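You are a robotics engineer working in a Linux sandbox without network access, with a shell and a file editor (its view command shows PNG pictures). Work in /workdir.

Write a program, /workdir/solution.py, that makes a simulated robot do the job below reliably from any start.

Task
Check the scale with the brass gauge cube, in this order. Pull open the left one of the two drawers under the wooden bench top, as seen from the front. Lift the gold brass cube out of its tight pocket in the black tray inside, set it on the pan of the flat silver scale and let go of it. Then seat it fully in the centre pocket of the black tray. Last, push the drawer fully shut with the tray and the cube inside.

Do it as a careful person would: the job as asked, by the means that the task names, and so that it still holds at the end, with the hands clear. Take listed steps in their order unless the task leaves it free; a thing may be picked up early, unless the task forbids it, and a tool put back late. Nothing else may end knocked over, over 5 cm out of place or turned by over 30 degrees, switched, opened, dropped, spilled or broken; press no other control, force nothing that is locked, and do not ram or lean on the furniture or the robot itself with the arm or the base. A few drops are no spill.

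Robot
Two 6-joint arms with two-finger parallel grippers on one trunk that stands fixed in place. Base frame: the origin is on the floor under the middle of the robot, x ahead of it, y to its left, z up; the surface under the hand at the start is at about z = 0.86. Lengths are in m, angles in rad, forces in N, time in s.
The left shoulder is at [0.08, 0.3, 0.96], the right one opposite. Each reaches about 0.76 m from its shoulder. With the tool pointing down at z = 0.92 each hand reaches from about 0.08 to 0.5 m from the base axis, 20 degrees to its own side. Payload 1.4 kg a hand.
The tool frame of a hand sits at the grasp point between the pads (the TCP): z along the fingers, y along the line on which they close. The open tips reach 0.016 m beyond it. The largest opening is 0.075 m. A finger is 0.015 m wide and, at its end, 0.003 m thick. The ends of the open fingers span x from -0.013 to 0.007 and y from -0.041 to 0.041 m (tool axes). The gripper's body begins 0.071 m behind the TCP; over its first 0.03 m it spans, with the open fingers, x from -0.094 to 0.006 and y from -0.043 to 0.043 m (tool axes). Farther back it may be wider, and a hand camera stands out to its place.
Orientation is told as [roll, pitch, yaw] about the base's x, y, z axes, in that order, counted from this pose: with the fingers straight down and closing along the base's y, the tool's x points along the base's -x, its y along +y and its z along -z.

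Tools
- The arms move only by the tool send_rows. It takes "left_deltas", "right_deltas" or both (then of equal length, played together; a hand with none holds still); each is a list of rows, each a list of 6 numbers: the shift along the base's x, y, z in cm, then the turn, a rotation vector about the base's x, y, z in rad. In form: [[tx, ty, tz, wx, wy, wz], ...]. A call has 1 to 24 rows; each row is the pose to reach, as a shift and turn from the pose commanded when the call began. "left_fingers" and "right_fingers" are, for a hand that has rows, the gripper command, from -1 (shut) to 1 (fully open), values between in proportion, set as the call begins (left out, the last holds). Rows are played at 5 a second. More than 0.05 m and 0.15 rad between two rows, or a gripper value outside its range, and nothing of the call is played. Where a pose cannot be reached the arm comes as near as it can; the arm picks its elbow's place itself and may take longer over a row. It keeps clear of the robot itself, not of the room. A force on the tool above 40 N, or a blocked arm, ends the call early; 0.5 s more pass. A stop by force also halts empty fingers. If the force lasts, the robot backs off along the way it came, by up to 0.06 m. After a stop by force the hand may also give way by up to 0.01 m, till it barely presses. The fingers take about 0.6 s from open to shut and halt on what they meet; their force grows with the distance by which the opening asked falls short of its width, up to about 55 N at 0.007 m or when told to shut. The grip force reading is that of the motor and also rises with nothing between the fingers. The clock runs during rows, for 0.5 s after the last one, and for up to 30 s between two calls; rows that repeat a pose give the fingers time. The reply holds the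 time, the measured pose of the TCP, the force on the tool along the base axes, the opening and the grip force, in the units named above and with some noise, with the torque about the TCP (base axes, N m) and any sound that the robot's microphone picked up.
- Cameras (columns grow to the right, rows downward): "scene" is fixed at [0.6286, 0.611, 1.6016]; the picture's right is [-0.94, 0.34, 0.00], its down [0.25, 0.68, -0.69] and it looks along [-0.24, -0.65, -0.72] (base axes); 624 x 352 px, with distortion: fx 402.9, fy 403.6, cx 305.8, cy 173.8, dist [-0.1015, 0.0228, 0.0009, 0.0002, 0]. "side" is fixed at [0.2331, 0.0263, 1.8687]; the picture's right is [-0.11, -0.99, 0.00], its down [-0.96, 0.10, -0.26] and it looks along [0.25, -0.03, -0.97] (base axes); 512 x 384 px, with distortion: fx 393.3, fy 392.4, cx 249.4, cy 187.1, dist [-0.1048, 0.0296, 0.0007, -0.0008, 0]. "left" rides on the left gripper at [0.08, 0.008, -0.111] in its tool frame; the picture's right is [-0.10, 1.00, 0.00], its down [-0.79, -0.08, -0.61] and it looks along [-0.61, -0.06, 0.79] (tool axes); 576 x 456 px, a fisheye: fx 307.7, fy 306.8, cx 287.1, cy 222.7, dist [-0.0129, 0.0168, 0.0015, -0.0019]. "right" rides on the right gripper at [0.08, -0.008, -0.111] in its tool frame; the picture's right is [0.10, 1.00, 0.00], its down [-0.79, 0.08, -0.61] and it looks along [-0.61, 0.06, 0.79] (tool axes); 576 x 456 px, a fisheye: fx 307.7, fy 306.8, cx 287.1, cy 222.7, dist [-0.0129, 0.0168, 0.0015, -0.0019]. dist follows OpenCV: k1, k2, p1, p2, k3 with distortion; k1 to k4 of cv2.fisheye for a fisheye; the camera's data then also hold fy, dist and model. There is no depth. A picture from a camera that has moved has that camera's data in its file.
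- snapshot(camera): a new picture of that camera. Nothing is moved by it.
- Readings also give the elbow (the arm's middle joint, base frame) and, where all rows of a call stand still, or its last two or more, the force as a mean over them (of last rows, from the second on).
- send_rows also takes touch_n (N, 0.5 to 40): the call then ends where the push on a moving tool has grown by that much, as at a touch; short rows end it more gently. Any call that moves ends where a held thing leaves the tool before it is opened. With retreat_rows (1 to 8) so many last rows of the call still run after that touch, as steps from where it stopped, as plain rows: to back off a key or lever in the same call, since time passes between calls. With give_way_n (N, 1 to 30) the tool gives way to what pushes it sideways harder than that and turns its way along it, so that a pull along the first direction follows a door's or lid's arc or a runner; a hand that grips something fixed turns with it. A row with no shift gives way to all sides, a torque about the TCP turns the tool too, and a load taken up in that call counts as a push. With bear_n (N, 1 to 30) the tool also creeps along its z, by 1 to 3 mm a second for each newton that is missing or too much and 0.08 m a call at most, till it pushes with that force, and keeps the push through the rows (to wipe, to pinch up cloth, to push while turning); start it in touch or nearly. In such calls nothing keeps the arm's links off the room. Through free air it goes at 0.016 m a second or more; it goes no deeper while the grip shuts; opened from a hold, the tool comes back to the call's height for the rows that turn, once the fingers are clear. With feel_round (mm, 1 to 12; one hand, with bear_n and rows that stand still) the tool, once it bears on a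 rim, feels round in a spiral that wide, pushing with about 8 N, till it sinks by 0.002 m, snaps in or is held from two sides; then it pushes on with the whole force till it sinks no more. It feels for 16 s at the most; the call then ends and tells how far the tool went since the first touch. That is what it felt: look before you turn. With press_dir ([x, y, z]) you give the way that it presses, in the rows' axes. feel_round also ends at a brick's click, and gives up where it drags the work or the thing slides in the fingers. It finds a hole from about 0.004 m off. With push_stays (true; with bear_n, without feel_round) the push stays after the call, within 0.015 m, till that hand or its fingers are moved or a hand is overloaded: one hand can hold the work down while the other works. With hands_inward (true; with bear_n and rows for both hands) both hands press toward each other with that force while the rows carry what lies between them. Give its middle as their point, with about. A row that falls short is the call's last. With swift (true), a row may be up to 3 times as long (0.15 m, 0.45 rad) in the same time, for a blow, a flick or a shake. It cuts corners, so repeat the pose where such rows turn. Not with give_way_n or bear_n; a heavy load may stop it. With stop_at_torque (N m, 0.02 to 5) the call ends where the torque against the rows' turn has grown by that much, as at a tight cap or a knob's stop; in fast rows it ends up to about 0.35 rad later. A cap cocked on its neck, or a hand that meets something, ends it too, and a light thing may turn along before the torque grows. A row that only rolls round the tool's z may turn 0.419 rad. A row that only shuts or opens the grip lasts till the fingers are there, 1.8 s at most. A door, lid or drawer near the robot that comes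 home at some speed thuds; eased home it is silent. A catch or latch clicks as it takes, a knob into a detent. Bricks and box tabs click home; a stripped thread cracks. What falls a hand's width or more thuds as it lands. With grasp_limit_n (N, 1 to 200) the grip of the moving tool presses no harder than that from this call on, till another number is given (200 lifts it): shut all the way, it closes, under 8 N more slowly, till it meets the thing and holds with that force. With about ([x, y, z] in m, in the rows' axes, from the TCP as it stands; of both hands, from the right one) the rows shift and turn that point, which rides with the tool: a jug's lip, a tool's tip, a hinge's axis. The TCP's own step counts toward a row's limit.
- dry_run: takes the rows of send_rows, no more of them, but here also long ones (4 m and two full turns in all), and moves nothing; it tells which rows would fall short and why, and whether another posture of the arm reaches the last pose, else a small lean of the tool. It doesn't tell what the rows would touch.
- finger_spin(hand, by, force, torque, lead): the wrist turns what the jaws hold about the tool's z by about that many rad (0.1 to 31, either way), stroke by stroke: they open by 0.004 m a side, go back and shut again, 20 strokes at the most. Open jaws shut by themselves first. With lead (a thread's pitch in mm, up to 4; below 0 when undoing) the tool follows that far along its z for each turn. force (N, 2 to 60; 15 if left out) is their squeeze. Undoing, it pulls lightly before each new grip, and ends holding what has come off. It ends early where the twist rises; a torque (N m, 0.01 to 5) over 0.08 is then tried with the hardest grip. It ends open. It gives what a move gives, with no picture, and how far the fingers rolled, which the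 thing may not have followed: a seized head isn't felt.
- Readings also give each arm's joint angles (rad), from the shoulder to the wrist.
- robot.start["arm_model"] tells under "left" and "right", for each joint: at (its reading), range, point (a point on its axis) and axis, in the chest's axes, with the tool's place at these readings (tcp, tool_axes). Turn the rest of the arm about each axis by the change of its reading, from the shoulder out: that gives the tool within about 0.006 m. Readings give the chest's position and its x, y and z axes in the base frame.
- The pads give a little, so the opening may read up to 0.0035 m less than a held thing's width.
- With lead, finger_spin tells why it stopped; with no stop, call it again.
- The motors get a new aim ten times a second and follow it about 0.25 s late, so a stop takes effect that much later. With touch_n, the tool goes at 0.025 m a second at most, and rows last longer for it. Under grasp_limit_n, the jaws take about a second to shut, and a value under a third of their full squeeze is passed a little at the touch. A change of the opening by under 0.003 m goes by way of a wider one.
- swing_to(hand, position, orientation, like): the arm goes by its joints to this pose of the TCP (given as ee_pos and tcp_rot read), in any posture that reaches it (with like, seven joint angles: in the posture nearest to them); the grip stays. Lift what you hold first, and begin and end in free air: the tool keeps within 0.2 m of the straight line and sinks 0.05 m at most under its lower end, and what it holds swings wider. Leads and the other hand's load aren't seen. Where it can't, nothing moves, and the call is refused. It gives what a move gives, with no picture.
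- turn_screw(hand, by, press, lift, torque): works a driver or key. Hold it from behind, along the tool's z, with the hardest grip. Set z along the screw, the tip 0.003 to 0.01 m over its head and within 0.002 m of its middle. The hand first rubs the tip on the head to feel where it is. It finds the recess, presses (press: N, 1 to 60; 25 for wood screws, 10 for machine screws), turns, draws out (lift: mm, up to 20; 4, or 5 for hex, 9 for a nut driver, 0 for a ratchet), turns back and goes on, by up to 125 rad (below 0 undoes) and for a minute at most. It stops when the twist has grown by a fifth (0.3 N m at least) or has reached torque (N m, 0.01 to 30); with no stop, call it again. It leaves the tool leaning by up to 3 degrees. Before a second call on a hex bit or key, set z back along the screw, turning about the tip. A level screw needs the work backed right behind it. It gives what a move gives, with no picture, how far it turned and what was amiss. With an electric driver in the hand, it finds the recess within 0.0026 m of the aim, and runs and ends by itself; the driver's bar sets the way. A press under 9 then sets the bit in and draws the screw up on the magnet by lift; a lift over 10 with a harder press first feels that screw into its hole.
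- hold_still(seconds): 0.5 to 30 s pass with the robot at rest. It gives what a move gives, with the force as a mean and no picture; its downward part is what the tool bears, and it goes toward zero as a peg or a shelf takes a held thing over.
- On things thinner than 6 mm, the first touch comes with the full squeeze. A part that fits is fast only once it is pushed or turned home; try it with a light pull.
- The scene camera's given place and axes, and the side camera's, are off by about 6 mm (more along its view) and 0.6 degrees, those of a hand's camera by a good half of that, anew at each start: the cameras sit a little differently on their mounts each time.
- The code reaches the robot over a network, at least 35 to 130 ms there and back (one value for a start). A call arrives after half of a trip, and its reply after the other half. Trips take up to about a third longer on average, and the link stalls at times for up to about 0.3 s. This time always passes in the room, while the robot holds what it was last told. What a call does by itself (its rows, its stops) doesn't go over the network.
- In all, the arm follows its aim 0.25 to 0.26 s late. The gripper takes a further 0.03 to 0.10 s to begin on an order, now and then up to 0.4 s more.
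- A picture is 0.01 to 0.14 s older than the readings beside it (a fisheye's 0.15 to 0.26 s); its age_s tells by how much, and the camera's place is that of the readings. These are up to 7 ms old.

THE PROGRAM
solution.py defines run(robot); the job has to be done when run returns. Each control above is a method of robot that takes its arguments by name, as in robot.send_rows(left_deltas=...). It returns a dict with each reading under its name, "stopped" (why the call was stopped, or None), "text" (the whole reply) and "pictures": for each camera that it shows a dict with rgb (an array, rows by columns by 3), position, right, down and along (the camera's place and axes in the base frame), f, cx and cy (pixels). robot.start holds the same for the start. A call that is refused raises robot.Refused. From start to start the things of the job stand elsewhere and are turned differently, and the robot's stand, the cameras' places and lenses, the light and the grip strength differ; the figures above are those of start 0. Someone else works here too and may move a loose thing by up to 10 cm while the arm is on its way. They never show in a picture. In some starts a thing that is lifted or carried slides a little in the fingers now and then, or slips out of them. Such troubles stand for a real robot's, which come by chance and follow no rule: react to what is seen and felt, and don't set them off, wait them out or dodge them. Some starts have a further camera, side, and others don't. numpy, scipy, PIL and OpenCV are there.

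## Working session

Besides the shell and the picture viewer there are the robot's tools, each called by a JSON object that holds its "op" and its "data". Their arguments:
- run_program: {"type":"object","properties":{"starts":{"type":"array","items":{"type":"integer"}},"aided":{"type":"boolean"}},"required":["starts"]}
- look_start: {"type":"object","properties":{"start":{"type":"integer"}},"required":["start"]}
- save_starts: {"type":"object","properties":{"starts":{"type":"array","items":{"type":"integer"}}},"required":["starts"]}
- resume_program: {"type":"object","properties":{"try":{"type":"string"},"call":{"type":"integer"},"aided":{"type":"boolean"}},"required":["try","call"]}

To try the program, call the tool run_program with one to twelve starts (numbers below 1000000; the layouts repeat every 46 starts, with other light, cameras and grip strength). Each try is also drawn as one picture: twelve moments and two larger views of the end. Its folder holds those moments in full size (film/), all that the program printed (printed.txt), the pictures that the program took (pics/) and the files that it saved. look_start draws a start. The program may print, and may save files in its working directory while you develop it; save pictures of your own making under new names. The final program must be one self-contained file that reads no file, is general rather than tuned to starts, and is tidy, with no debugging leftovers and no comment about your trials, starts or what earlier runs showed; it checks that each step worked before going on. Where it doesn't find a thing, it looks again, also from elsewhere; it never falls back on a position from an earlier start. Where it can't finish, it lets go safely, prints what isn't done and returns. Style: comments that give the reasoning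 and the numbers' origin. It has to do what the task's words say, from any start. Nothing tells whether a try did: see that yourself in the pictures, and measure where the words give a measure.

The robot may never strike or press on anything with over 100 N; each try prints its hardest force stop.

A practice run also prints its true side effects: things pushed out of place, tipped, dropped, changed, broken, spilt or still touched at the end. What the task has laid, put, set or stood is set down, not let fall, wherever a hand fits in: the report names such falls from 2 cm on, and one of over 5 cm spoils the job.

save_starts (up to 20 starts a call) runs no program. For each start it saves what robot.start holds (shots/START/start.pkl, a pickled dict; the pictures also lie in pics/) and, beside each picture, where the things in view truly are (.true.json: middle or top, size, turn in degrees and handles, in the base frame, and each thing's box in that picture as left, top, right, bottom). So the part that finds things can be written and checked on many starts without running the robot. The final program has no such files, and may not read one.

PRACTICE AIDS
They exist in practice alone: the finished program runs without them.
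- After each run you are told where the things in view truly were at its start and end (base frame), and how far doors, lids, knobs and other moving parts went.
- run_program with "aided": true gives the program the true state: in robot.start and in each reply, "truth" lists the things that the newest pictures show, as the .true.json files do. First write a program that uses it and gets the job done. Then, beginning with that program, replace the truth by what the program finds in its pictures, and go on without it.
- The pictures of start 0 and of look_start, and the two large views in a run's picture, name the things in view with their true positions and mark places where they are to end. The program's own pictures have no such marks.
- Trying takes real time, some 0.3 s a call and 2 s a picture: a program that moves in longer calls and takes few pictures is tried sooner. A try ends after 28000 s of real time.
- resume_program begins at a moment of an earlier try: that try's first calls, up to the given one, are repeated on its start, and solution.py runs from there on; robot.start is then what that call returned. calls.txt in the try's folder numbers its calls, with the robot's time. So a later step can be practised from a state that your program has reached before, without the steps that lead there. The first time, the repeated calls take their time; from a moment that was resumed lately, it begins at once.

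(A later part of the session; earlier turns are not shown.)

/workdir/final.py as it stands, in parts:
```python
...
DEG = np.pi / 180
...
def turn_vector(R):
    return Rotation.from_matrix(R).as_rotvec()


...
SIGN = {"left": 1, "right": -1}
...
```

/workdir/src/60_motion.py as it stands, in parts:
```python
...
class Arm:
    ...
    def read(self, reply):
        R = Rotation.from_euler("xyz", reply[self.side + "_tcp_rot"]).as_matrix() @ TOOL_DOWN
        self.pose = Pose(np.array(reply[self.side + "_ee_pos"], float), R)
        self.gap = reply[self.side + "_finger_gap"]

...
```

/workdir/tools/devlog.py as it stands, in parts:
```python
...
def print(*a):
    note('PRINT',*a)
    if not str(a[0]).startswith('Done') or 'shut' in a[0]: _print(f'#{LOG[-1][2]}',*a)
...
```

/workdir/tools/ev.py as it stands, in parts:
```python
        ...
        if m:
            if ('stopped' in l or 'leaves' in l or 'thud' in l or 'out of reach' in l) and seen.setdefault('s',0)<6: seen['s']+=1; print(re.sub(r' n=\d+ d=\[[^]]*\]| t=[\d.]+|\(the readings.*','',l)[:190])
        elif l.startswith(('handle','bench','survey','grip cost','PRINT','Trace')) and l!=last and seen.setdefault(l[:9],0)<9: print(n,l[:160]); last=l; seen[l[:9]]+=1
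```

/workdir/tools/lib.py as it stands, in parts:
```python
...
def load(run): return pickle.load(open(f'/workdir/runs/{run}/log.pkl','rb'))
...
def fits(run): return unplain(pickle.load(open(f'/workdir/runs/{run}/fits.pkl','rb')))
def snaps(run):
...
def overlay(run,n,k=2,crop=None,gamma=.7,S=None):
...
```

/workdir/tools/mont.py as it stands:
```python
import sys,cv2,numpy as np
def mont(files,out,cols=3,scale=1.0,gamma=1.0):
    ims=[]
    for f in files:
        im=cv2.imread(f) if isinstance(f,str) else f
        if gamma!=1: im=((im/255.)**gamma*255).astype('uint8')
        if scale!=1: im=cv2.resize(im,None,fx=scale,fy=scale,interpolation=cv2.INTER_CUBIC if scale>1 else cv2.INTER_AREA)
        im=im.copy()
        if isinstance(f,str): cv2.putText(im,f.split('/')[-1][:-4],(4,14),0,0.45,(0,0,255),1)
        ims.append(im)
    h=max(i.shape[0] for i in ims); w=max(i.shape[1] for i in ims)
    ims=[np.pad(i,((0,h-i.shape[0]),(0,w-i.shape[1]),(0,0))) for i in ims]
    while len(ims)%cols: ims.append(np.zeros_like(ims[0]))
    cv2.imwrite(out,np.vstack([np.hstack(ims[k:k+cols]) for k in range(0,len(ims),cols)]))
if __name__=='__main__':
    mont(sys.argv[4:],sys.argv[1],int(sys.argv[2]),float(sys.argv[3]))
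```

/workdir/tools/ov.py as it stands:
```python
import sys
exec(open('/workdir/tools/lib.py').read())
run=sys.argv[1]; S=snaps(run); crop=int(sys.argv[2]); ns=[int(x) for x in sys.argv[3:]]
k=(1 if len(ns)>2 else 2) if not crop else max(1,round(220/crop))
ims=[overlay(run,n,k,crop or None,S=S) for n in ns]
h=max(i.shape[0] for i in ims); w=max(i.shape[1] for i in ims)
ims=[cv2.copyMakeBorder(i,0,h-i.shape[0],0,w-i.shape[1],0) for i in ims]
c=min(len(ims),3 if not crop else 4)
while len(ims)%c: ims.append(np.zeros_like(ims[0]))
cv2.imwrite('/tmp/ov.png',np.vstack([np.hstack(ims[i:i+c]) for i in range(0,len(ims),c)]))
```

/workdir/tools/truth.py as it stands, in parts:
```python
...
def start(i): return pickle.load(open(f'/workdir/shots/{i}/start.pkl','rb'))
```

```bash
cd /workdir; python3 tools/ov.py 024_start1 0 125 128 132 137 139 148
```

```text
(no output)
```

View /tmp/ov.png

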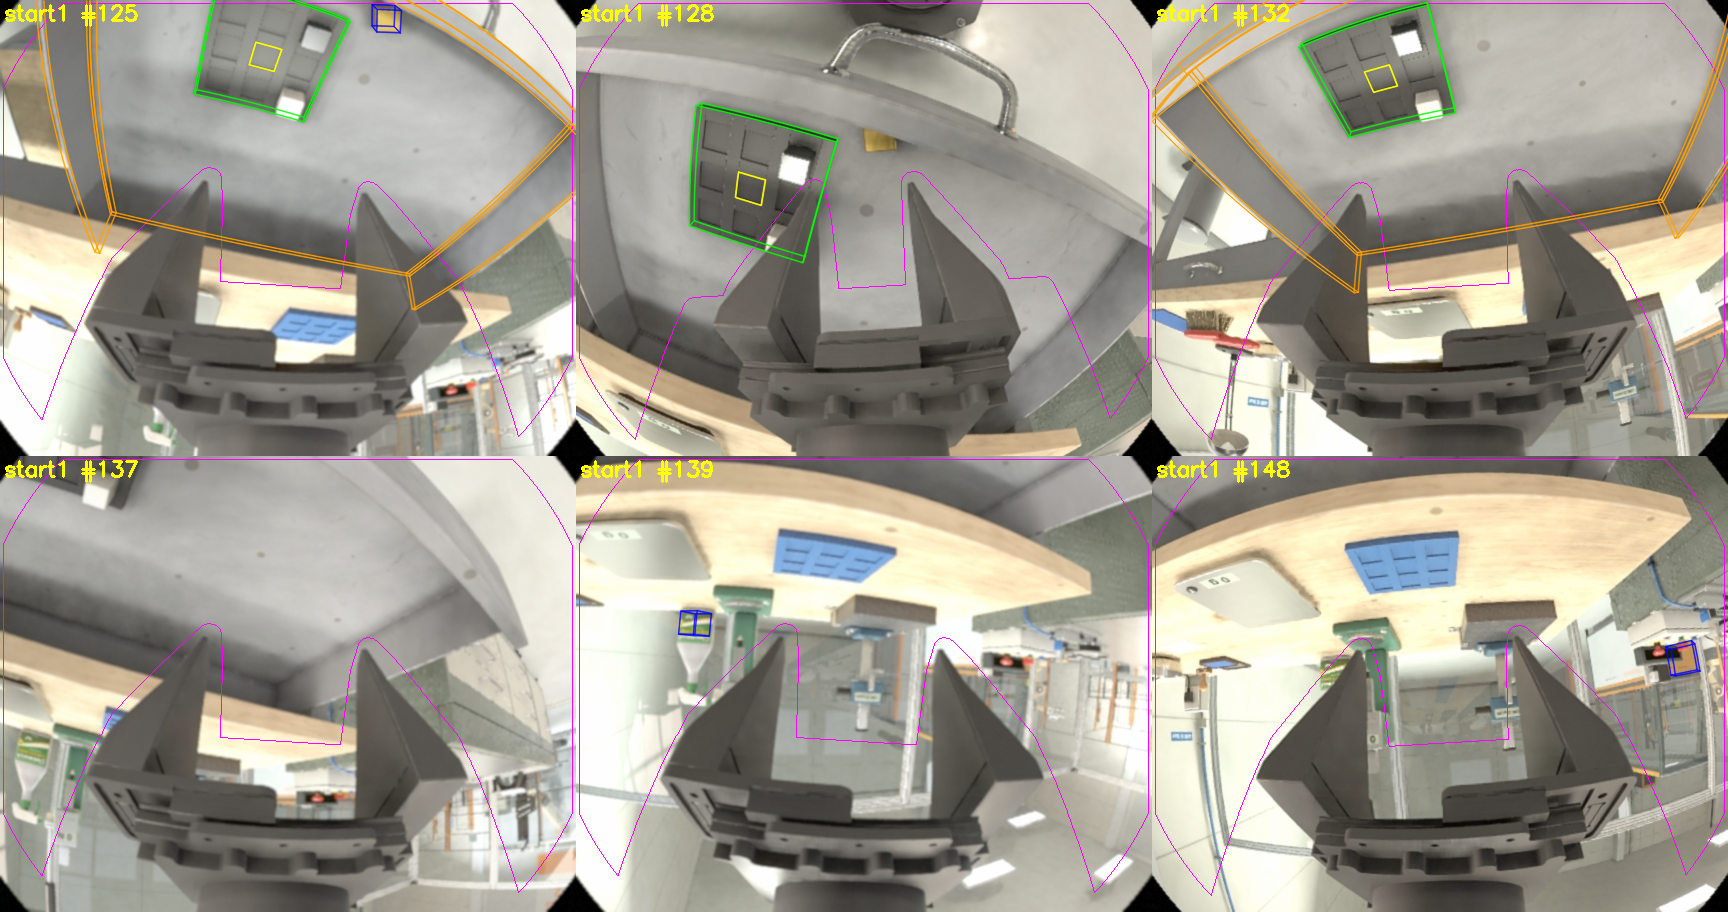

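```bash
cd /workdir; python3 tools/st.py 024_start15 20 330 | sed -E 's/(grip cost [0-9.]+ [a-z]+ heading -?[0-9]+ tilt -?[0-9]+ opening [0-9.]+ ){2,}/…/; s/opening//; s/heading/h/' | awk '/seat|set_d|PRINT|G[0-9]/' | cut -c1-170 | head -48; grep -h "stopped\|thud" runs/024_start15/log.txt | sed -E 's/ t=[0-9.]+//; s/\(the readings.*//; s/; the commanded.*//' | cut -c1-190
```

```text
25 pick [-41.7 -41.7 12] y0.0 t0 PRINT Setback: the tray has been moved
28 surve [-41.7 -41.7 12] y0.0 t0 spot [-41.7 -42.7 11.9] y-2.4 [-0.2 0.1] …G044 G749
54 pick [-42.4 -42.4 12] y0.0 t0 |  spot [-46.2 -43.3 12.4] y-3.1 [1.8 0] G243
61 pick [-60.8 -35.4 83] y-3.0 t1 | slip [-1.6 0.4 0.7] [0 5.9 0] STOP PRINT Setback: the cube has slipped out of the fingers
80 pick [30.9 17.9 15] y0.0 t0 |  spot [35.3 17.8 15.2] y-1.5 [1.9 0] G247
94 set_d [-409.4 50.2 -34] y1.0 t5 PRINT Setback: the tray has been moved
96 set_d [-150 -54.3 107] y38.0 t7 |  [-152.6 -54.7 108.5] y38.2 [9.4 5.9]
103 steer [-118.4 -26 37] y39.0 t6 |  [-120.9 -27.9 37.9] y39.6 [7.8 7.6] G453
115 set_d [-107 -18.6 4] y40.0 t0 |  spot [-108.6 -19.2 5] y39.4 [-0.6 -0.3] …grip cost 24.2 right h 34 tilt 44  0.445
120 pick [-125.4 46.5 4] y39.0 t0 |  spot None PRINT Setback: the cube is not where it was
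137 pick [-125.4 46.5 4] y39.0 t0 |  spot [-131.4 49.1 8.7] y39.5 [-1.2 -1] G245
145 set_d [-326 57.3 -43] y-30.0 t2 |  [-324.7 62.3 -42] y-29.4 [-0.8 -0.4]
150 steer [-124.9 16 30] y-25.0 t4 |  [-126.4 16.5 32.6] y-25.2 [0.6 1.1] G455
160 set_d [-125.8 18.1 4] y-26.0 t0 |  spot [-127.1 17.7 6] y-25.2 [-0.2 -0.5] …grip cost 21.5 right h 59 tilt 44  0.445
171 pick [-125.8 18.1 4] y-26.0 t0 |  spot [-127.1 19.8 3.9] y-25.1 [-1 -2.5] G245
182 set_d [-44.5 -54.4 125] y-45.0 t3 |  [-44.6 -54.4 126.8] y44.2 [-4.1 -6.1]
186 steer [-1.4 -18.4 38] y-45.0 t4 |  [-0.6 -20.6 39.7] y44.8 [-6.1 -6] G465
197 set_d [2.1 -13.4 12] y-44.0 t0 |  spot [5.2 -14.3 12.7] y-44.7 [-1.2 -0.8] PRINT Done: set the cube on the scale …grip cost 20.0 right h 45 tilt 52  0.445
206 pick [2.1 -13.4 12] y-44.0 t0 |  spot [0.8 -16.3 13.5] y-44.3 [0.5 0.7] G243
218 set_d [-114.7 4.9 111] y-6.0 t5 | slip [0.2 0 2.2] [0 1 0] |  [-114.4 3.3 112.2] y-5.0 [0.3 11.8]
226 steer [-125.7 41.5 37] y-8.0 t4 |  [-127.8 39.6 38.1] y-7.4 [1.5 10.8] G461
239 set_d [-121.6 51.1 4] y-8.0 t0 |  spot [-123.2 49.9 4.4] y-7.7 [-0.4 -1.4] …grip cost 15.8 left h 77 tilt 48  0.445
250 pick [-121.6 51.1 4] y-8.0 t0 |  spot [-124.9 48.6 6] y-8.0 [-0 -0.2] G242
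261 set_d [-47.3 -11.2 96] y1.0 t5 |  [-46.3 -11 96.3] y0.3 [3.2 2]
268 seat [5.4 3.3 31] y0.0 t9 |  [6.8 2.8 30.4] y0.1 [-0.8 -0.1]
273 seat [1.2 2.9 22] y0.0 t8 |  [0.8 2.9 21.4] y0.8 [-0.2 -0.1]
283 seat [2.7 1.7 17] y-1.0 t9 | LOW [1.7 0.5 15.1] y-0.1 [-1.2 -0.2]
298 seat [1.3 1.5 17] y0.0 t8 | LOW [1.5 0.8 15.3] y0.1 [-2.2 -0.2]
307 seat [1.3 1.5 17] y0.0 t7 | slip [6.1 0 -5.4] [0 -6 0] | LOW [-7.4 0.2 12.7] y0.1 [-7.2 -0.5]
317 seat [29.7 9 36] y0.0 t1 | slip [-5.4 0.1 5.5] [0 8.2 0] |  [30.2 9.2 34.9] y0.2 [6.4 -0.6] STOP PRINT Setback: the left hand was stopped at its work
322 set_d [-39.7 -1.3 114] y1.0 t3 | slip [-1.4 -0.1 -2.2] [0 -0.1 0] |  [-42 -0.8 114.2] y0.4 [-0.5 0.2]
328 seat [7.4 4.3 31] y0.0 t4 |  [5.3 5.1 30.7] y0.1 [-0.2 -0.6]
#62 r travel<set_down n=14 d=[ 126.7 -210.2  175.2] p=[0.6169, -0.132, 0.9593] F=[-12.2, -5.3, -2.8] gap=0.0/40.4 stopped in row 11 (right hand): the held thing left the tool
#319 l bend<descend<seat n=10 d=[-30.7  20.3 -27. ] p=[0.5918, -0.0544, 0.7583] F=[-0.3, -0.2, 2.1] gap=0.0242/35.4 stopped in row 10 (left hand): the arm was blocked
PRINT Setback: the left hand was stopped at its work.
#628 l pick n=3 d=[ 0.  0. 20.] p=[0.5958, -0.059, 0.8056] F=[0.2, -0.2, -0.9] gap=0.0/7.1 stopped in row 3 (left hand): the held thing left the tool
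#686 l withdraw<pick n=5 d=[ 0.7 17.5 41.5] p=[0.4671, -0.0393, 0.7968] F=[2.2, 0.0, 0.9] gap=0.0/40.0 stopped in row 4 (left hand): the held thing left the tool
```

```bash
cd /workdir; grep -c . runs/024_start23/log.txt; cat > /tmp/t3.py <<'E'
exec(open('/workdir/tools/lib.py').read())
run='024_start23'
for m,name,a,r,t0,t1 in fits(run):
    if m<11: print(m,name,r if not isinstance(r,Pose) else (r.p,r.yaw/DEG),(t1.p-t0.p).round(3),(turn_vector(t1.R@t0.R.T)/DEG).round(1))
S=snaps(run); ns=[n for n in S if 1<n<11]
cv2.imwrite('/tmp/ov.png',np.hstack([overlay(run,n,1,S=S) for n in ns[:3]]))
E
python3 /tmp/t3.py
```

```text
44
1 register_top None [-0.012  0.     0.   ] [ 0.  0. -1.]
1 register_roughly (array([ 0.3338, -0.3338,  0.    ]), np.float64(-45.0)) [-0.472 -0.     0.   ] [ 0.  0. 45.]
4 register_left_end False [-0.    -0.98  -0.006] [ 0. -0.  8.]
6 register_left_end False [ 0.    -0.923  0.006] [0. 0. 7.]
8 register_left_end False [ 0.    -0.511 -0.012] [ 0. -0.  8.]
10 register_left_end False [ 0.    -0.384 -0.012] [ 0. -0.  7.]
```

View /tmp/ov.png

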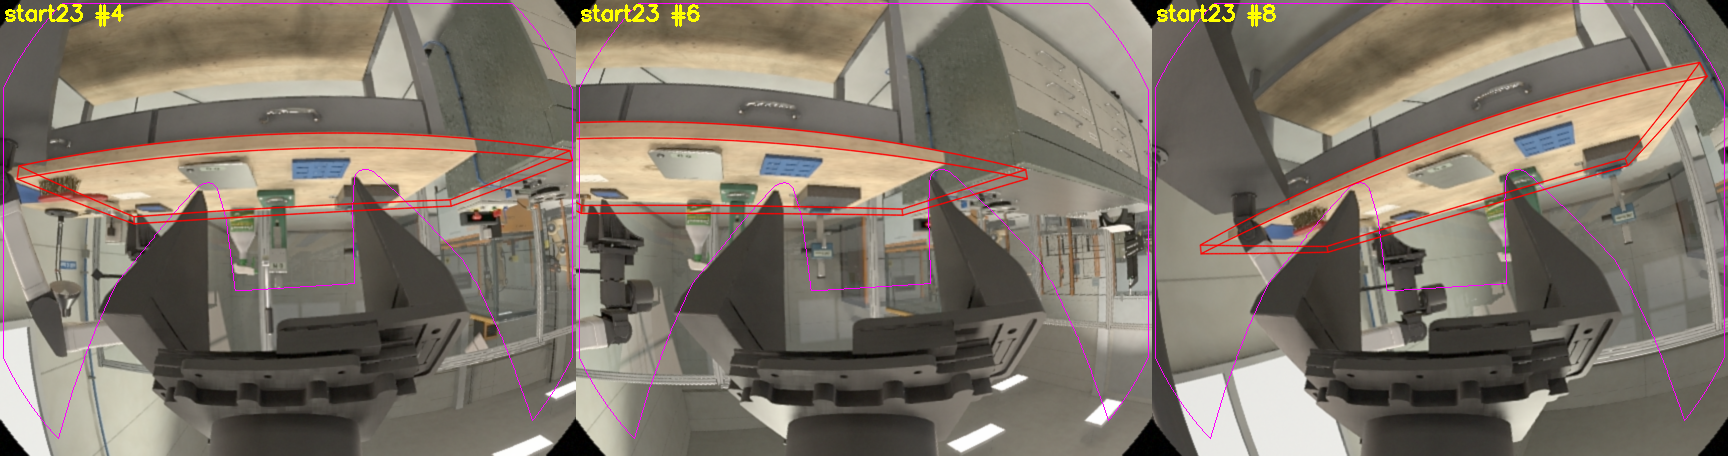

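```bash
cd /workdir; cat > tools/rel.py <<'E'
exec(open('/workdir/tools/lib.py').read())
for run in sys.argv[1:]:
    L=load(run); prev=None; out=[]
    for t,sd,n,kw,r in L:
        D={x['name']:x for x in r.get('truth',[])}; c=D.get('brass cube')
        if c and prev and prev[1]['centre'][2]-c['centre'][2]>0.006 and not r.get('pictures') and (r[sd+'_finger_gap']>0.03 or r[sd+'_finger_gap']<0.018):
            out.append(f"#{n} {t[:14]} fell {1000*(prev[1]['centre'][2]-c['centre'][2]):.0f} to {c['centre'][2]}")
        if c: prev=(n,c)
    print(run,out)
E
python3 tools/rel.py 024_start{15,1,16,2,10,14,20} 023_start{10,2,0}; cat runs/024_start15/printed.txt | tail -3; ls runs/024_start15; cat > /tmp/t3.py <<'E'
exec(open('/workdir/tools/lib.py').read())
rows=[]
for s in range(60):
    st=pickle.load(open(f'shots/{s}/start.pkl','rb'))
    for sd in SIGN:
        rgb=st['pictures'][sd]['rgb'].astype(float); m=rgb[345:400,200:380].reshape(-1,3).mean(0)
        rows.append([s,sd=='left',*m,(m[0]-m[2])/(m[0]+m[2]),m[1]/(m[0]+m[2])*2])
rows=np.array(rows); print(np.percentile(rows[:,2:],[0,5,50,95,100],axis=0))
for run in ('024_start23','024_start1','024_start16','024_start15','024_start14','023_start3','023_start18'):
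    out={'left':[],'right':[]}
    for t,sd,n,last,r in load(run):
        if t!='start' and r.get('pictures') and sd in SIGN:
            m=r['pictures'][sd]['rgb'][345:400,200:380].reshape(-1,3).mean(0); out[sd].append((m[0]-m[2])/(m[0]+m[2]))
    s=int(run.split('start')[1]); print(run,[(sd,rows[2*s+i,5].round(3),np.percentile(out[sd],[0,20,50,100]).round(3)) for i,sd in enumerate(SIGN) if out[sd]])
E
python3 /tmp/t3.py
```

```text
024_start15 ['#62 travel<set_dow fell 68 to 0.73', '#628 pick fell 7 to 0.73', '#686 withdraw<pick fell 6 to 0.719']
024_start1 ['#123 travel<set_dow fell 219 to 0.719']
024_start16 ['#87 withdraw<pick fell 24 to 0.89']
024_start2 []
024_start10 []
024_start14 []
024_start20 []
023_start10 ['#138 withdraw<pick fell 20 to 0.89']
023_start2 []
023_start0 []
#628 Setback: the cube has slipped out of the fingers.
#687 Setback: the cube has slipped out of the fingers.
#788 Done: shut the drawer.
calls.txt
film
film.png
fits.pkl
log.pkl
log.txt
pics
printed.txt
solution.py
[[25.7058 28.9967 29.0071 -0.0831  0.9744]
 [38.8264 38.1059 35.6316 -0.03    0.9926]
 [53.6748 53.3665 48.6314  0.0525  1.0277]
 [83.4004 81.2698 75.2385  0.1347  1.0538]
 [91.1021 87.3213 85.3378  0.151   1.0791]]
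024_start23 [('left', np.float64(0.125), array([0.092, 0.097, 0.105, 0.109]))]
024_start1 [('left', np.float64(0.134), array([0.069, 0.083, 0.092, 0.134])), ('right', np.float64(0.103), array([0.045, 0.061, 0.067, 0.109]))]
024_start16 [('left', np.float64(-0.02), array([-0.064, -0.032, -0.028,  0.034]))]
024_start15 [('left', np.float64(0.015), array([-0.018, -0.012, -0.005,  0.094])), ('right', np.float64(0.086), array([-0.006, -0.   ,  0.006,  0.075]))]
024_start14 [('left', np.float64(0.032), array([-0.039, -0.031, -0.029,  0.007])), ('right', np.float64(-0.014), array([-0.077, -0.069, -0.009,  0.008]))]
023_start3 [('left', np.float64(-0.002), array([-0.003, -0.003, -0.003, -0.003])), ('right', np.float64(-0.081), array([-0.008, -0.003,  0.014,  0.07 ]))]
023_start18 [('left', np.float64(0.086), array([0.027, 0.03 , 0.038, 0.096])), ('right', np.float64(0.067), array([0.013, 0.025, 0.048, 0.072]))]
```

```bash
cd /workdir && ls && wc -l src/*.py && cat src/10_geometry.py src/20_world.py src/30_vision.py
```

```text
build.sh
final.py
pics
runs
shots
solution.py
src
src_v1
src_v2
src_v3
src_v4
start0
tools
   92 src/10_geometry.py
   28 src/20_world.py
  268 src/30_vision.py
   93 src/35_finding.py
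   96 src/36_bench.py
   82 src/40_arm.py
  118 src/50_room.py
  269 src/60_motion.py
  108 src/70_plan.py
   92 src/72_transfer.py
  444 src/80_job.py
   18 src/90_run.py
 1708 total
import copy
import itertools
import time
from typing import NamedTuple

import cv2
import numpy as np
from scipy.spatial.transform import Rotation

# ---------------------------------------------------------------------------
# Poses
# ---------------------------------------------------------------------------

DEG = np.pi / 180
FORWARD, LEFTWARD, UP = np.eye(3)
TOOL_DOWN = np.diag([-1.0, 1.0, -1.0])  # the tool's axes at roll = pitch = yaw = 0


def about(axis, angle):
    """Rotation matrices about axis 0, 1 or 2, for one angle or an array of them."""
    angle = np.asarray(angle, float)
    i, j = (axis + 1) % 3, (axis + 2) % 3
    R = np.zeros(angle.shape + (3, 3))
    R[..., axis, axis] = 1
    R[..., i, i] = R[..., j, j] = np.cos(angle)
    R[..., j, i] = np.sin(angle)
    R[..., i, j] = -np.sin(angle)
    return R


def turn(vector):
    return Rotation.from_rotvec(np.array(vector, float)).as_matrix()


def turn_vector(R):
    return Rotation.from_matrix(R).as_rotvec()


def unit(vectors):
    return vectors / np.maximum(np.linalg.norm(vectors, axis=-1, keepdims=True), 1e-12)


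def wrapped(angle, period=2 * np.pi):
    return (angle + period / 2) % period - period / 2


class Pose(NamedTuple):
    """A frame: its origin p, and its axes as the columns of R."""
    p: np.ndarray
    R: np.ndarray

    def place(self, points):
        return np.asarray(points, float) @ self.R.T + self.p

    def local(self, points):
        return (np.asarray(points, float) - self.p) @ self.R

    def __matmul__(self, other):
        return Pose(self.place(other.p), self.R @ other.R)

    def inverse(self):
        return Pose(-self.p @ self.R, self.R.T)

    def shifted(self, by):
        return Pose(self.p + by, self.R)

    @property
    def yaw(self):
        return np.arctan2(self.R[1, 0] - self.R[0, 1], self.R[0, 0] + self.R[1, 1])


def upright(p, yaw=0.0):
    return Pose(np.array(p, float), about(2, yaw))


ORIGIN = upright((0, 0, 0))


def pivoted(point, R):
    """The motion that turns by R about this point."""
    return Pose(point - R @ point, R)


def pointing(yaw, tilt):
    """Tool axes with the fingers tilted from straight down toward the heading yaw.
    The jaws close level, and the hand's camera hangs on the side opposite the heading."""
    return about(2, yaw) @ about(1, -np.asarray(tilt)) @ TOOL_DOWN


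def corners(low, high):
    return np.array(list(itertools.product(*zip(low, high))), float)


# ---------------------------------------------------------------------------
# Sizes of the things (m).  Where they stand is always found in the pictures.
# ---------------------------------------------------------------------------

# The bench's frame lies on the floor under the middle of the shut left handle:
# x runs into the bench, y to the left as seen from the front.
BENCH_TOP, SLAB_BOTTOM = 0.86, 0.825
BENCH_EDGE = -0.016                     # the top overhangs the handle by this much
BENCH_LEFT_END = 0.446
HANDLE_HEIGHT, HANDLE_LENGTH = 0.758, 0.128
PANEL_FRONT, PANEL_BACK = 0.037, 0.055  # the two faces of the drawer's front panel
PANEL_BOTTOM, PANEL_TOP = 0.70, 0.815
RAIL_FRONT, RAIL_BOTTOM = 0.067, 0.68   # the frame's rail under the drawers
DRAWER_HALF_WIDTH = 0.33                # to the inner faces of its side walls
DRAWER_FLOOR, WALL_TOP = 0.707, 0.795
DRAWER_TRAVEL = 0.445

CUBE, CUBE_ROUNDING = 0.025, 0.001
CUBE_DARK_RIM = 0.0003                  # so much of its rounded edges does not show as gold
# The tray's frame lies in the middle of its top face; it has 3 x 3 pockets.
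TRAY_SIDE, TRAY_THICKNESS = 0.136, 0.011
POCKET_PITCH, POCKET_SIDE, POCKET_DEPTH = 0.042, 0.028, 0.003
TRAY_TOP = DRAWER_FLOOR + TRAY_THICKNESS
# The scale's frame lies in the middle of its top face, with x away from the display.
SCALE_SIZE, SCALE_TOP, SCALE_PLATE = (0.22, 0.17), 0.878, 0.004
PAN_MIDDLE, PAN_SIZE = np.array([0.018, 0.0, 0.0]), np.array([0.146, 0.14])


# ---------------------------------------------------------------------------
# Pictures
# ---------------------------------------------------------------------------

# The corners of one finger in the tool's frame, with y counted from its pad.
FINGER = np.array([[0.007, 0, 0.016], [-0.013, 0, 0.016], [0.007, 0.003, 0.016],
                   [-0.013, 0.003, 0.016], [0.007, 0.022, -0.045], [-0.032, 0, -0.014],
                   [0.007, 0, -0.058], [0.007, 0.022, -0.058], [-0.09, 0, -0.038],
                   [-0.09, 0.022, -0.038]])


class View:
    """One picture, with the place of its camera and of the tool that carries that.  These
    start out as the robot reckons them; for a fixed camera the base stands for the tool."""

    def __init__(self, picture, tool=ORIGIN, gap=None):
        self.tool = tool
        self.eye = np.array(picture["position"], float)
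        self.axes = np.array([picture[name] for name in ("right", "down", "along")], float)
        self.focal = np.array([picture["f"], picture.get("fy", picture["f"])])
        self.middle = np.array([picture["cx"], picture["cy"]])
        self.dist = np.r_[picture.get("dist", []), np.zeros(5)][:5]
        self.fisheye = picture.get("model") == "fisheye"
        self.rgb = cv2.GaussianBlur(picture["rgb"].astype(np.float32), (0, 0), 0.6)
        red, green, blue = np.moveaxis(self.rgb, -1, 0)
        grey = (red + green + blue) / 3
        # Shadows scale a picture, so edges are weighed by ratios: the log of the
        # brightness, and the share of red over blue (high for wood, highest for brass).
        self.light = np.log(grey + 8)
        self.warmth = (red - blue) / (red + blue + 16)
        self.wood = np.log(np.maximum(red - blue, 0) + 25)
        self.free = np.pad(np.ones((grey.shape[0] - 6, grey.shape[1] - 6), np.float32), 3)
        if self.fisheye:  # the lens leaves the picture's corners black
            rows, columns = np.indices(grey.shape)
            self.free[np.hypot(columns - self.middle[0], rows - self.middle[1]) > 315] = 0
        self.whole = self.free.copy()
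        if gap is not None:
            for side in (1, -1):
                self.hide(tool.place((FINGER + [0, gap / 2, 0]) * [1, side, 1]))
            self.hide(tool.place(corners((-0.094, -0.06, -0.11), (0.007, 0.06, -0.055))))

    def refer_to(self, frame):
        """From now on, tell this view in another frame (which is given in the present one)."""
        self.eye, self.axes = frame.local(self.eye), self.axes @ frame.R
        self.tool = frame.inverse() @ self.tool

    def project(self, points):
        x, y, z = np.moveaxis((np.asarray(points, float) - self.eye) @ self.axes.T, -1, 0)
        k = self.dist
        if self.fisheye:
            radius = np.maximum(np.hypot(x, y), 1e-9)
            angle = np.arctan2(radius, z)
            s = angle * (1 + np.polyval([k[3], k[2], k[1], k[0], 0], angle ** 2)) / radius
            flat, ahead = np.stack([x * s, y * s], -1), angle < 1.7
        else:
            x, y = x / np.maximum(z, 1e-3), y / np.maximum(z, 1e-3)
            r2 = x * x + y * y
            s = 1 + np.polyval([k[4], k[1], k[0], 0], r2)
            flat = np.stack([x * s + 2 * k[2] * x * y + k[3] * (r2 + 2 * x * x),
                             y * s + 2 * k[3] * x * y + k[2] * (r2 + 2 * y * y)], -1)
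            ahead = (z > 0.01) & (r2 < 2.5)
        return np.where(ahead[..., None], flat * self.focal + self.middle, -1000.0)

    def ray(self, pixel):
        K = np.array([[self.focal[0], 0, self.middle[0]], [0, self.focal[1], self.middle[1]],
                      [0, 0, 1]])
        pixel = np.array(pixel, float).reshape(1, 1, 2)
        flat = (cv2.fisheye.undistortPoints(pixel, K, self.dist[:4]) if self.fisheye
                else cv2.undistortPoints(pixel, K, self.dist))
        return unit(np.r_[flat.ravel(), 1] @ self.axes)

    def hide(self, solid, rim=6):
        """Mark what lies behind a convex solid as unusable; the rim (px) allows for
        the camera's seat on its mount."""
        mix = np.linspace(0, 1, 6)[:, None, None, None]  # a fisheye bends the edges
        pixels = self.project(mix * solid + (1 - mix) * solid[:, None]).reshape(-1, 2)
        hull = cv2.convexHull(pixels[pixels[:, 0] > -1000].round().astype(np.int32))
        cv2.fillConvexPoly(self.free, hull, 0)
        cv2.polylines(self.free, [hull], True, 0, 2 * rim + 1)


def sample(image, pixels):
    """The image's values at an array of (column, row) pairs; zero outside it."""
    grid = np.asarray(pixels, np.float32).reshape(len(pixels), -1, 2)
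    values = cv2.remap(image, grid, None, cv2.INTER_LINEAR)
    return values.reshape(pixels.shape[:-1] + image.shape[2:])


def find_rectangle(view, image, step, size, guess, span, yaws, cell=0.002):
    """Search the level plane through guess for a rectangle that is lower in image than its
    surroundings, by about step.  Gives its pose and the share of its outline that shows."""
    half = np.round(np.array(size) / 2 / cell).astype(int)
    strip, count = 4, int(span / cell)
    x, y = [np.arange(-n, n + 1) * cell for n in half + count + strip]
    grid = np.stack(np.broadcast_arrays(x[:, None], y, 0.0), -1)
    best = (guess, 0.0)
    for yaw in yaws:
        frame = upright(guess.p, guess.yaw + yaw)
        pixels = view.project(frame.place(grid))
        values, free = sample(image, pixels), sample(view.free, pixels)
        score = 0
        for axis, side in itertools.product((0, 1), (1, -1)):
            out, back = (np.roll(values, -s * side * strip // 2, axis) for s in (1, -1))
            rise = np.clip((out - back) / step, -0.5, 1)
            rise *= np.roll(free, strip // 2, axis) * np.roll(free, -strip // 2, axis)
            length = 2 * half[1 - axis] + 1
            along = cv2.blur(rise, (length, 3) if axis == 0 else (3, length))
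            score = score + np.roll(along, -side * half[axis], axis) / 4
        inner = tuple(slice(n + strip, -n - strip) for n in half)
        at = np.unravel_index(np.argmax(score[inner]), score[inner].shape)
        if score[inner][at] > best[1]:
            best = (Pose(frame.place(grid[inner][at]), frame.R), float(score[inner][at]))
    return best


def edge(start, end, rising, step, count, layer=0):
    """Rows of (point, direction, the way in which the image rises across it, usual rise,
    layer of the image in which it shows)."""
    start, end = np.array(start, float), np.array(end, float)
    points = start + (np.arange(count)[:, None] + 0.5) / count * (end - start)
    return np.c_[points, np.tile(np.r_[unit(end - start), rising, step, layer], (count, 1))]


def edge_profiles(view, image, usable, edges, pose, reach):
    """For each edge point in view: how clear an edge (0 to 1) lies at each half pixel across
    it, out to reach, and how many pixels it moves across by a shift and a turn of the model."""
    points, usual, layers = edges[:, :3], edges[:, 9:10], edges[:, 10].astype(int)
    pixels = view.project(pose.place(points))
    jacobian = 1e4 * (view.project(pose.place(points[:, None] + 1e-4 * np.eye(3))) - pixels[:, None])
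    along, rising = (np.einsum("nk,nkp->np", edges[:, k:k + 3], jacobian) for k in (3, 6))
    along = unit(along)
    across = unit(rising - along * np.sum(rising * along, -1, keepdims=True))
    line = pixels[:, None] + np.arange(-reach - 1, reach + 1.01, 0.5)[:, None] * across[:, None]
    profile = sample(image, line + along[:, None]) + sample(image, line - along[:, None])
    profile = np.atleast_3d(profile)[np.arange(len(edges)), :, layers]
    free = sample(usable, line) > 0.99
    rise = np.maximum(profile[:, 4:] - profile[:, :-4], 0) * free[:, 4:] * free[:, :-4] / 2
    seen, slopes = free[:, 2 * reach + 2], np.einsum("nkp,np->nk", jacobian, across)
    # The ratio keeps a harsh edge from outweighing faint ones, and leaves each peak in place.
    return np.float32(rise / (rise + usual / 2))[seen], np.c_[slopes, np.cross(points, slopes)][seen]


def fit_edges(view, image, edges_from, guess, shift, lean, reach, usable=None):
    """Move a model from guess until its edges lie on the picture's.  shift and lean say how
    far off the guess may be, per axis of the model, and reach how far that is in pixels.
    A swarm of poses is scattered ever less widely over ever less blurred edges, and the best
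    are kept.  Gives the pose and its support, the share of its edge points that show."""
    spread = np.r_[np.broadcast_to(shift, 3), np.broadcast_to(lean, 3)]
    random, swarm = np.random.default_rng(0), np.zeros((40, 6))
    for blur in np.geomspace(reach / 4, 0.15, 18):
        change = swarm[0]
        pose = guess @ Pose(change[:3], turn(change[3:]))
        clear, slopes = edge_profiles(view, image, view.free if usable is None else usable,
                                      edges_from(pose.local(view.eye)), pose, reach)
        if len(clear) < 15:
            return guess, 0.0
        width = 2 * int(blur) + 1
        table = cv2.blur(cv2.dilate(clear, np.ones((1, width))), (width, 1))
        scatter = np.linalg.inv(slopes.T @ slopes / len(slopes) / blur ** 2 + np.diag(spread ** -2.0))
        steps = random.multivariate_normal(np.zeros(6), scatter, (20, 40))
        swarm = (swarm + steps * np.linspace(0, 1.5, 20)[:, None, None]).reshape(-1, 6)
        columns = 2 * ((swarm - change) @ slopes.T + reach)
        scores = sample(table, np.stack(np.broadcast_arrays(columns, np.arange(len(clear))), -1)).mean(1)
        swarm = swarm[np.argsort(0.002 * np.sum((swarm / spread) ** 2, 1) - scores)[:40]]
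    change = swarm.mean(0)
    return guess @ Pose(change[:3], turn(change[3:])), float(np.mean(clear[:, 2 * reach] > 0.4))


def slide_edges(view, image, edges, shifts, yaws=(0.0,), width=0.002, pivot=None):
    """Try a model at each shift, and at each yaw about pivot or the tool.  Gives the pose at which
    its edges show best, and how well, from 0 to 1; edges mostly out of view count for less."""
    best = (ORIGIN, 0.0)
    for yaw in yaws:
        frame = pivoted(view.tool.p if pivot is None else pivot, about(2, yaw))
        points = edges[:, :3] + shifts[:, None]
        high, low = (view.project(frame.place(points + sign * width * edges[:, 6:9]))
                     for sign in (1, -1))
        seen = sample(view.free, high) * sample(view.free, low)
        rise = np.tanh((sample(image, high) - sample(image, low)) / edges[:, 9])
        scores = np.sum(rise * seen, 1) / np.maximum(seen.sum(1), len(edges) / 3)
        if scores.max() > best[1]:
            best = (frame @ upright(shifts[np.argmax(scores)]), float(scores.max()))
    return best


SIDES = [(np.array([x, y, 0.0]), np.array([-y, x, 0.0]))
         for x, y in ((1, 0), (0, 1), (-1, 0), (0, -1))]  # (outward, along) of a square


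def tray_outline(eye):
    """The dark tray against the lighter floor.  Its sides and its pockets' walls are darker
    still, so each that faces the eye, and is at least a pixel wide, gives two edges."""
    edges, half = [], TRAY_SIDE / 2
    for out, along in SIDES:
        edges.append(edge(out * half - along * half, out * half + along * half,
                          -out if eye @ out > half else out, 0.15, 20))
        walls = [(out * half, half, TRAY_THICKNESS, 0, 20)] + [
            (POCKET_PITCH * np.array([row, column, 0]) - out * POCKET_SIDE / 2,
             POCKET_SIDE * 0.45, POCKET_DEPTH, 1, 4) for row in (-1, 0, 1) for column in (-1, 0, 1)]
        for top, reach, height, with_rim, count in walls:
            if height * (eye - top) @ out / np.sum((eye - top) ** 2) > with_rim / 300:
                edges += [edge(middle - along * reach, middle + along * reach, rising, 0.15, count)
                          for middle, rising in ((top - height * UP, out), (top, -out))[:1 + with_rim]]
    return np.vstack(edges)


def scale_outline(eye):
    """The grey plate against the wood, without its rounded corners."""
    edges, half = [], np.r_[np.array(SCALE_SIZE) / 2, 0]
    for out, along in SIDES:
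        middle = out * half - UP * SCALE_PLATE * (eye @ out > abs(out @ half))
        reach = along * (abs(along @ half) - 0.02)
        edges.append(edge(middle - reach, middle + reach, out, 0.05, 24))
    return np.vstack(edges)


def gold_patches(view):
    """Middles and areas (px) of the patches that have the colour of brass: both red and
    green far above blue.  On this measure wood stays under 0.22 and brass is over 0.35."""
    red, green, blue = np.moveaxis(view.rgb, -1, 0)
    gold = (np.minimum(red, 1.1 * green) - blue) / (red + blue + 16) * (red > 0.97 * green)
    count, labels, stats, _ = cv2.connectedComponentsWithStats((gold > 0.27).astype(np.uint8))
    patches = []
    for label in np.flatnonzero(stats[1:, cv2.CC_STAT_AREA] >= 12) + 1:
        # A glint bleaches part of a face, so take the patch's convex hull.
        hull = cv2.convexHull(cv2.findNonZero((labels == label).astype(np.uint8)))
        moments = cv2.moments(hull)
        if moments["m00"] > 0:
            patches.append((np.array([moments["m10"], moments["m01"]]) / moments["m00"],
                            moments["m00"] + cv2.arcLength(hull, True) / 2))
    return patches


def fit_cube(view, guess, shift, lean):
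    """Fit the cube's outline, and the creases between its faces, to the picture."""
    red, green, blue = np.moveaxis(view.rgb, -1, 0)
    radius = np.linalg.norm(view.project(guess.p + CUBE * view.axes[0]) - view.project(guess.p))
    angles = np.linspace(0, 2 * np.pi, 60)
    ring = view.project(guess.p) + 1.1 * radius * np.c_[np.cos(angles), np.sin(angles)]
    # Linear in the colours, so that blur does not shift its edges, and at most zero on the
    # background.  A face that mirrors a lamp turns white, and counts by its brightness.
    warmth = max(np.percentile(sample(view.warmth, ring), 85), 0.1)
    gold = np.maximum(red - blue - warmth * (red + blue),
                      0.6 * (green - 1.6 * np.percentile(sample(green, ring), 80)))
    normals = np.vstack([np.eye(3), -np.eye(3)])
    top = np.argmax(normals @ guess.R[2])

    def cube_edges(eye):
        facing = np.sum(unit(eye - normals * CUBE / 2) * normals, 1)
        edges = []
        for a, b in itertools.permutations(range(6), 2):
            along, out = np.cross(normals[a], normals[b]), normals[a] + normals[b]
            if facing[a] < 0 or not along.any():
                continue
            axis, half = out * (CUBE / 2 - CUBE_ROUNDING - CUBE_DARK_RIM), along * CUBE * 0.42
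            if facing[b] < 0:
                sideways = unit(np.cross(eye - axis, along))
                middle = axis + CUBE_ROUNDING * sideways * np.sign(sideways @ out)
                edges.append(edge(middle - half, middle + half, -out, 12, 8))
            elif a == top and min(facing[a], facing[b]) > 0.2:
                # The lamps glint along the top's rounded edges, above the duller sides.
                middle = out * (CUBE / 2 - CUBE_DARK_RIM)
                edges.append(edge(middle - half, middle + half, normals[a] - normals[b], 30, 8, 1))
        return np.vstack(edges)

    return fit_edges(view, np.dstack([gold, green]), cube_edges, guess, shift, lean,
                     int(0.4 * radius) + 3, view.whole)
```

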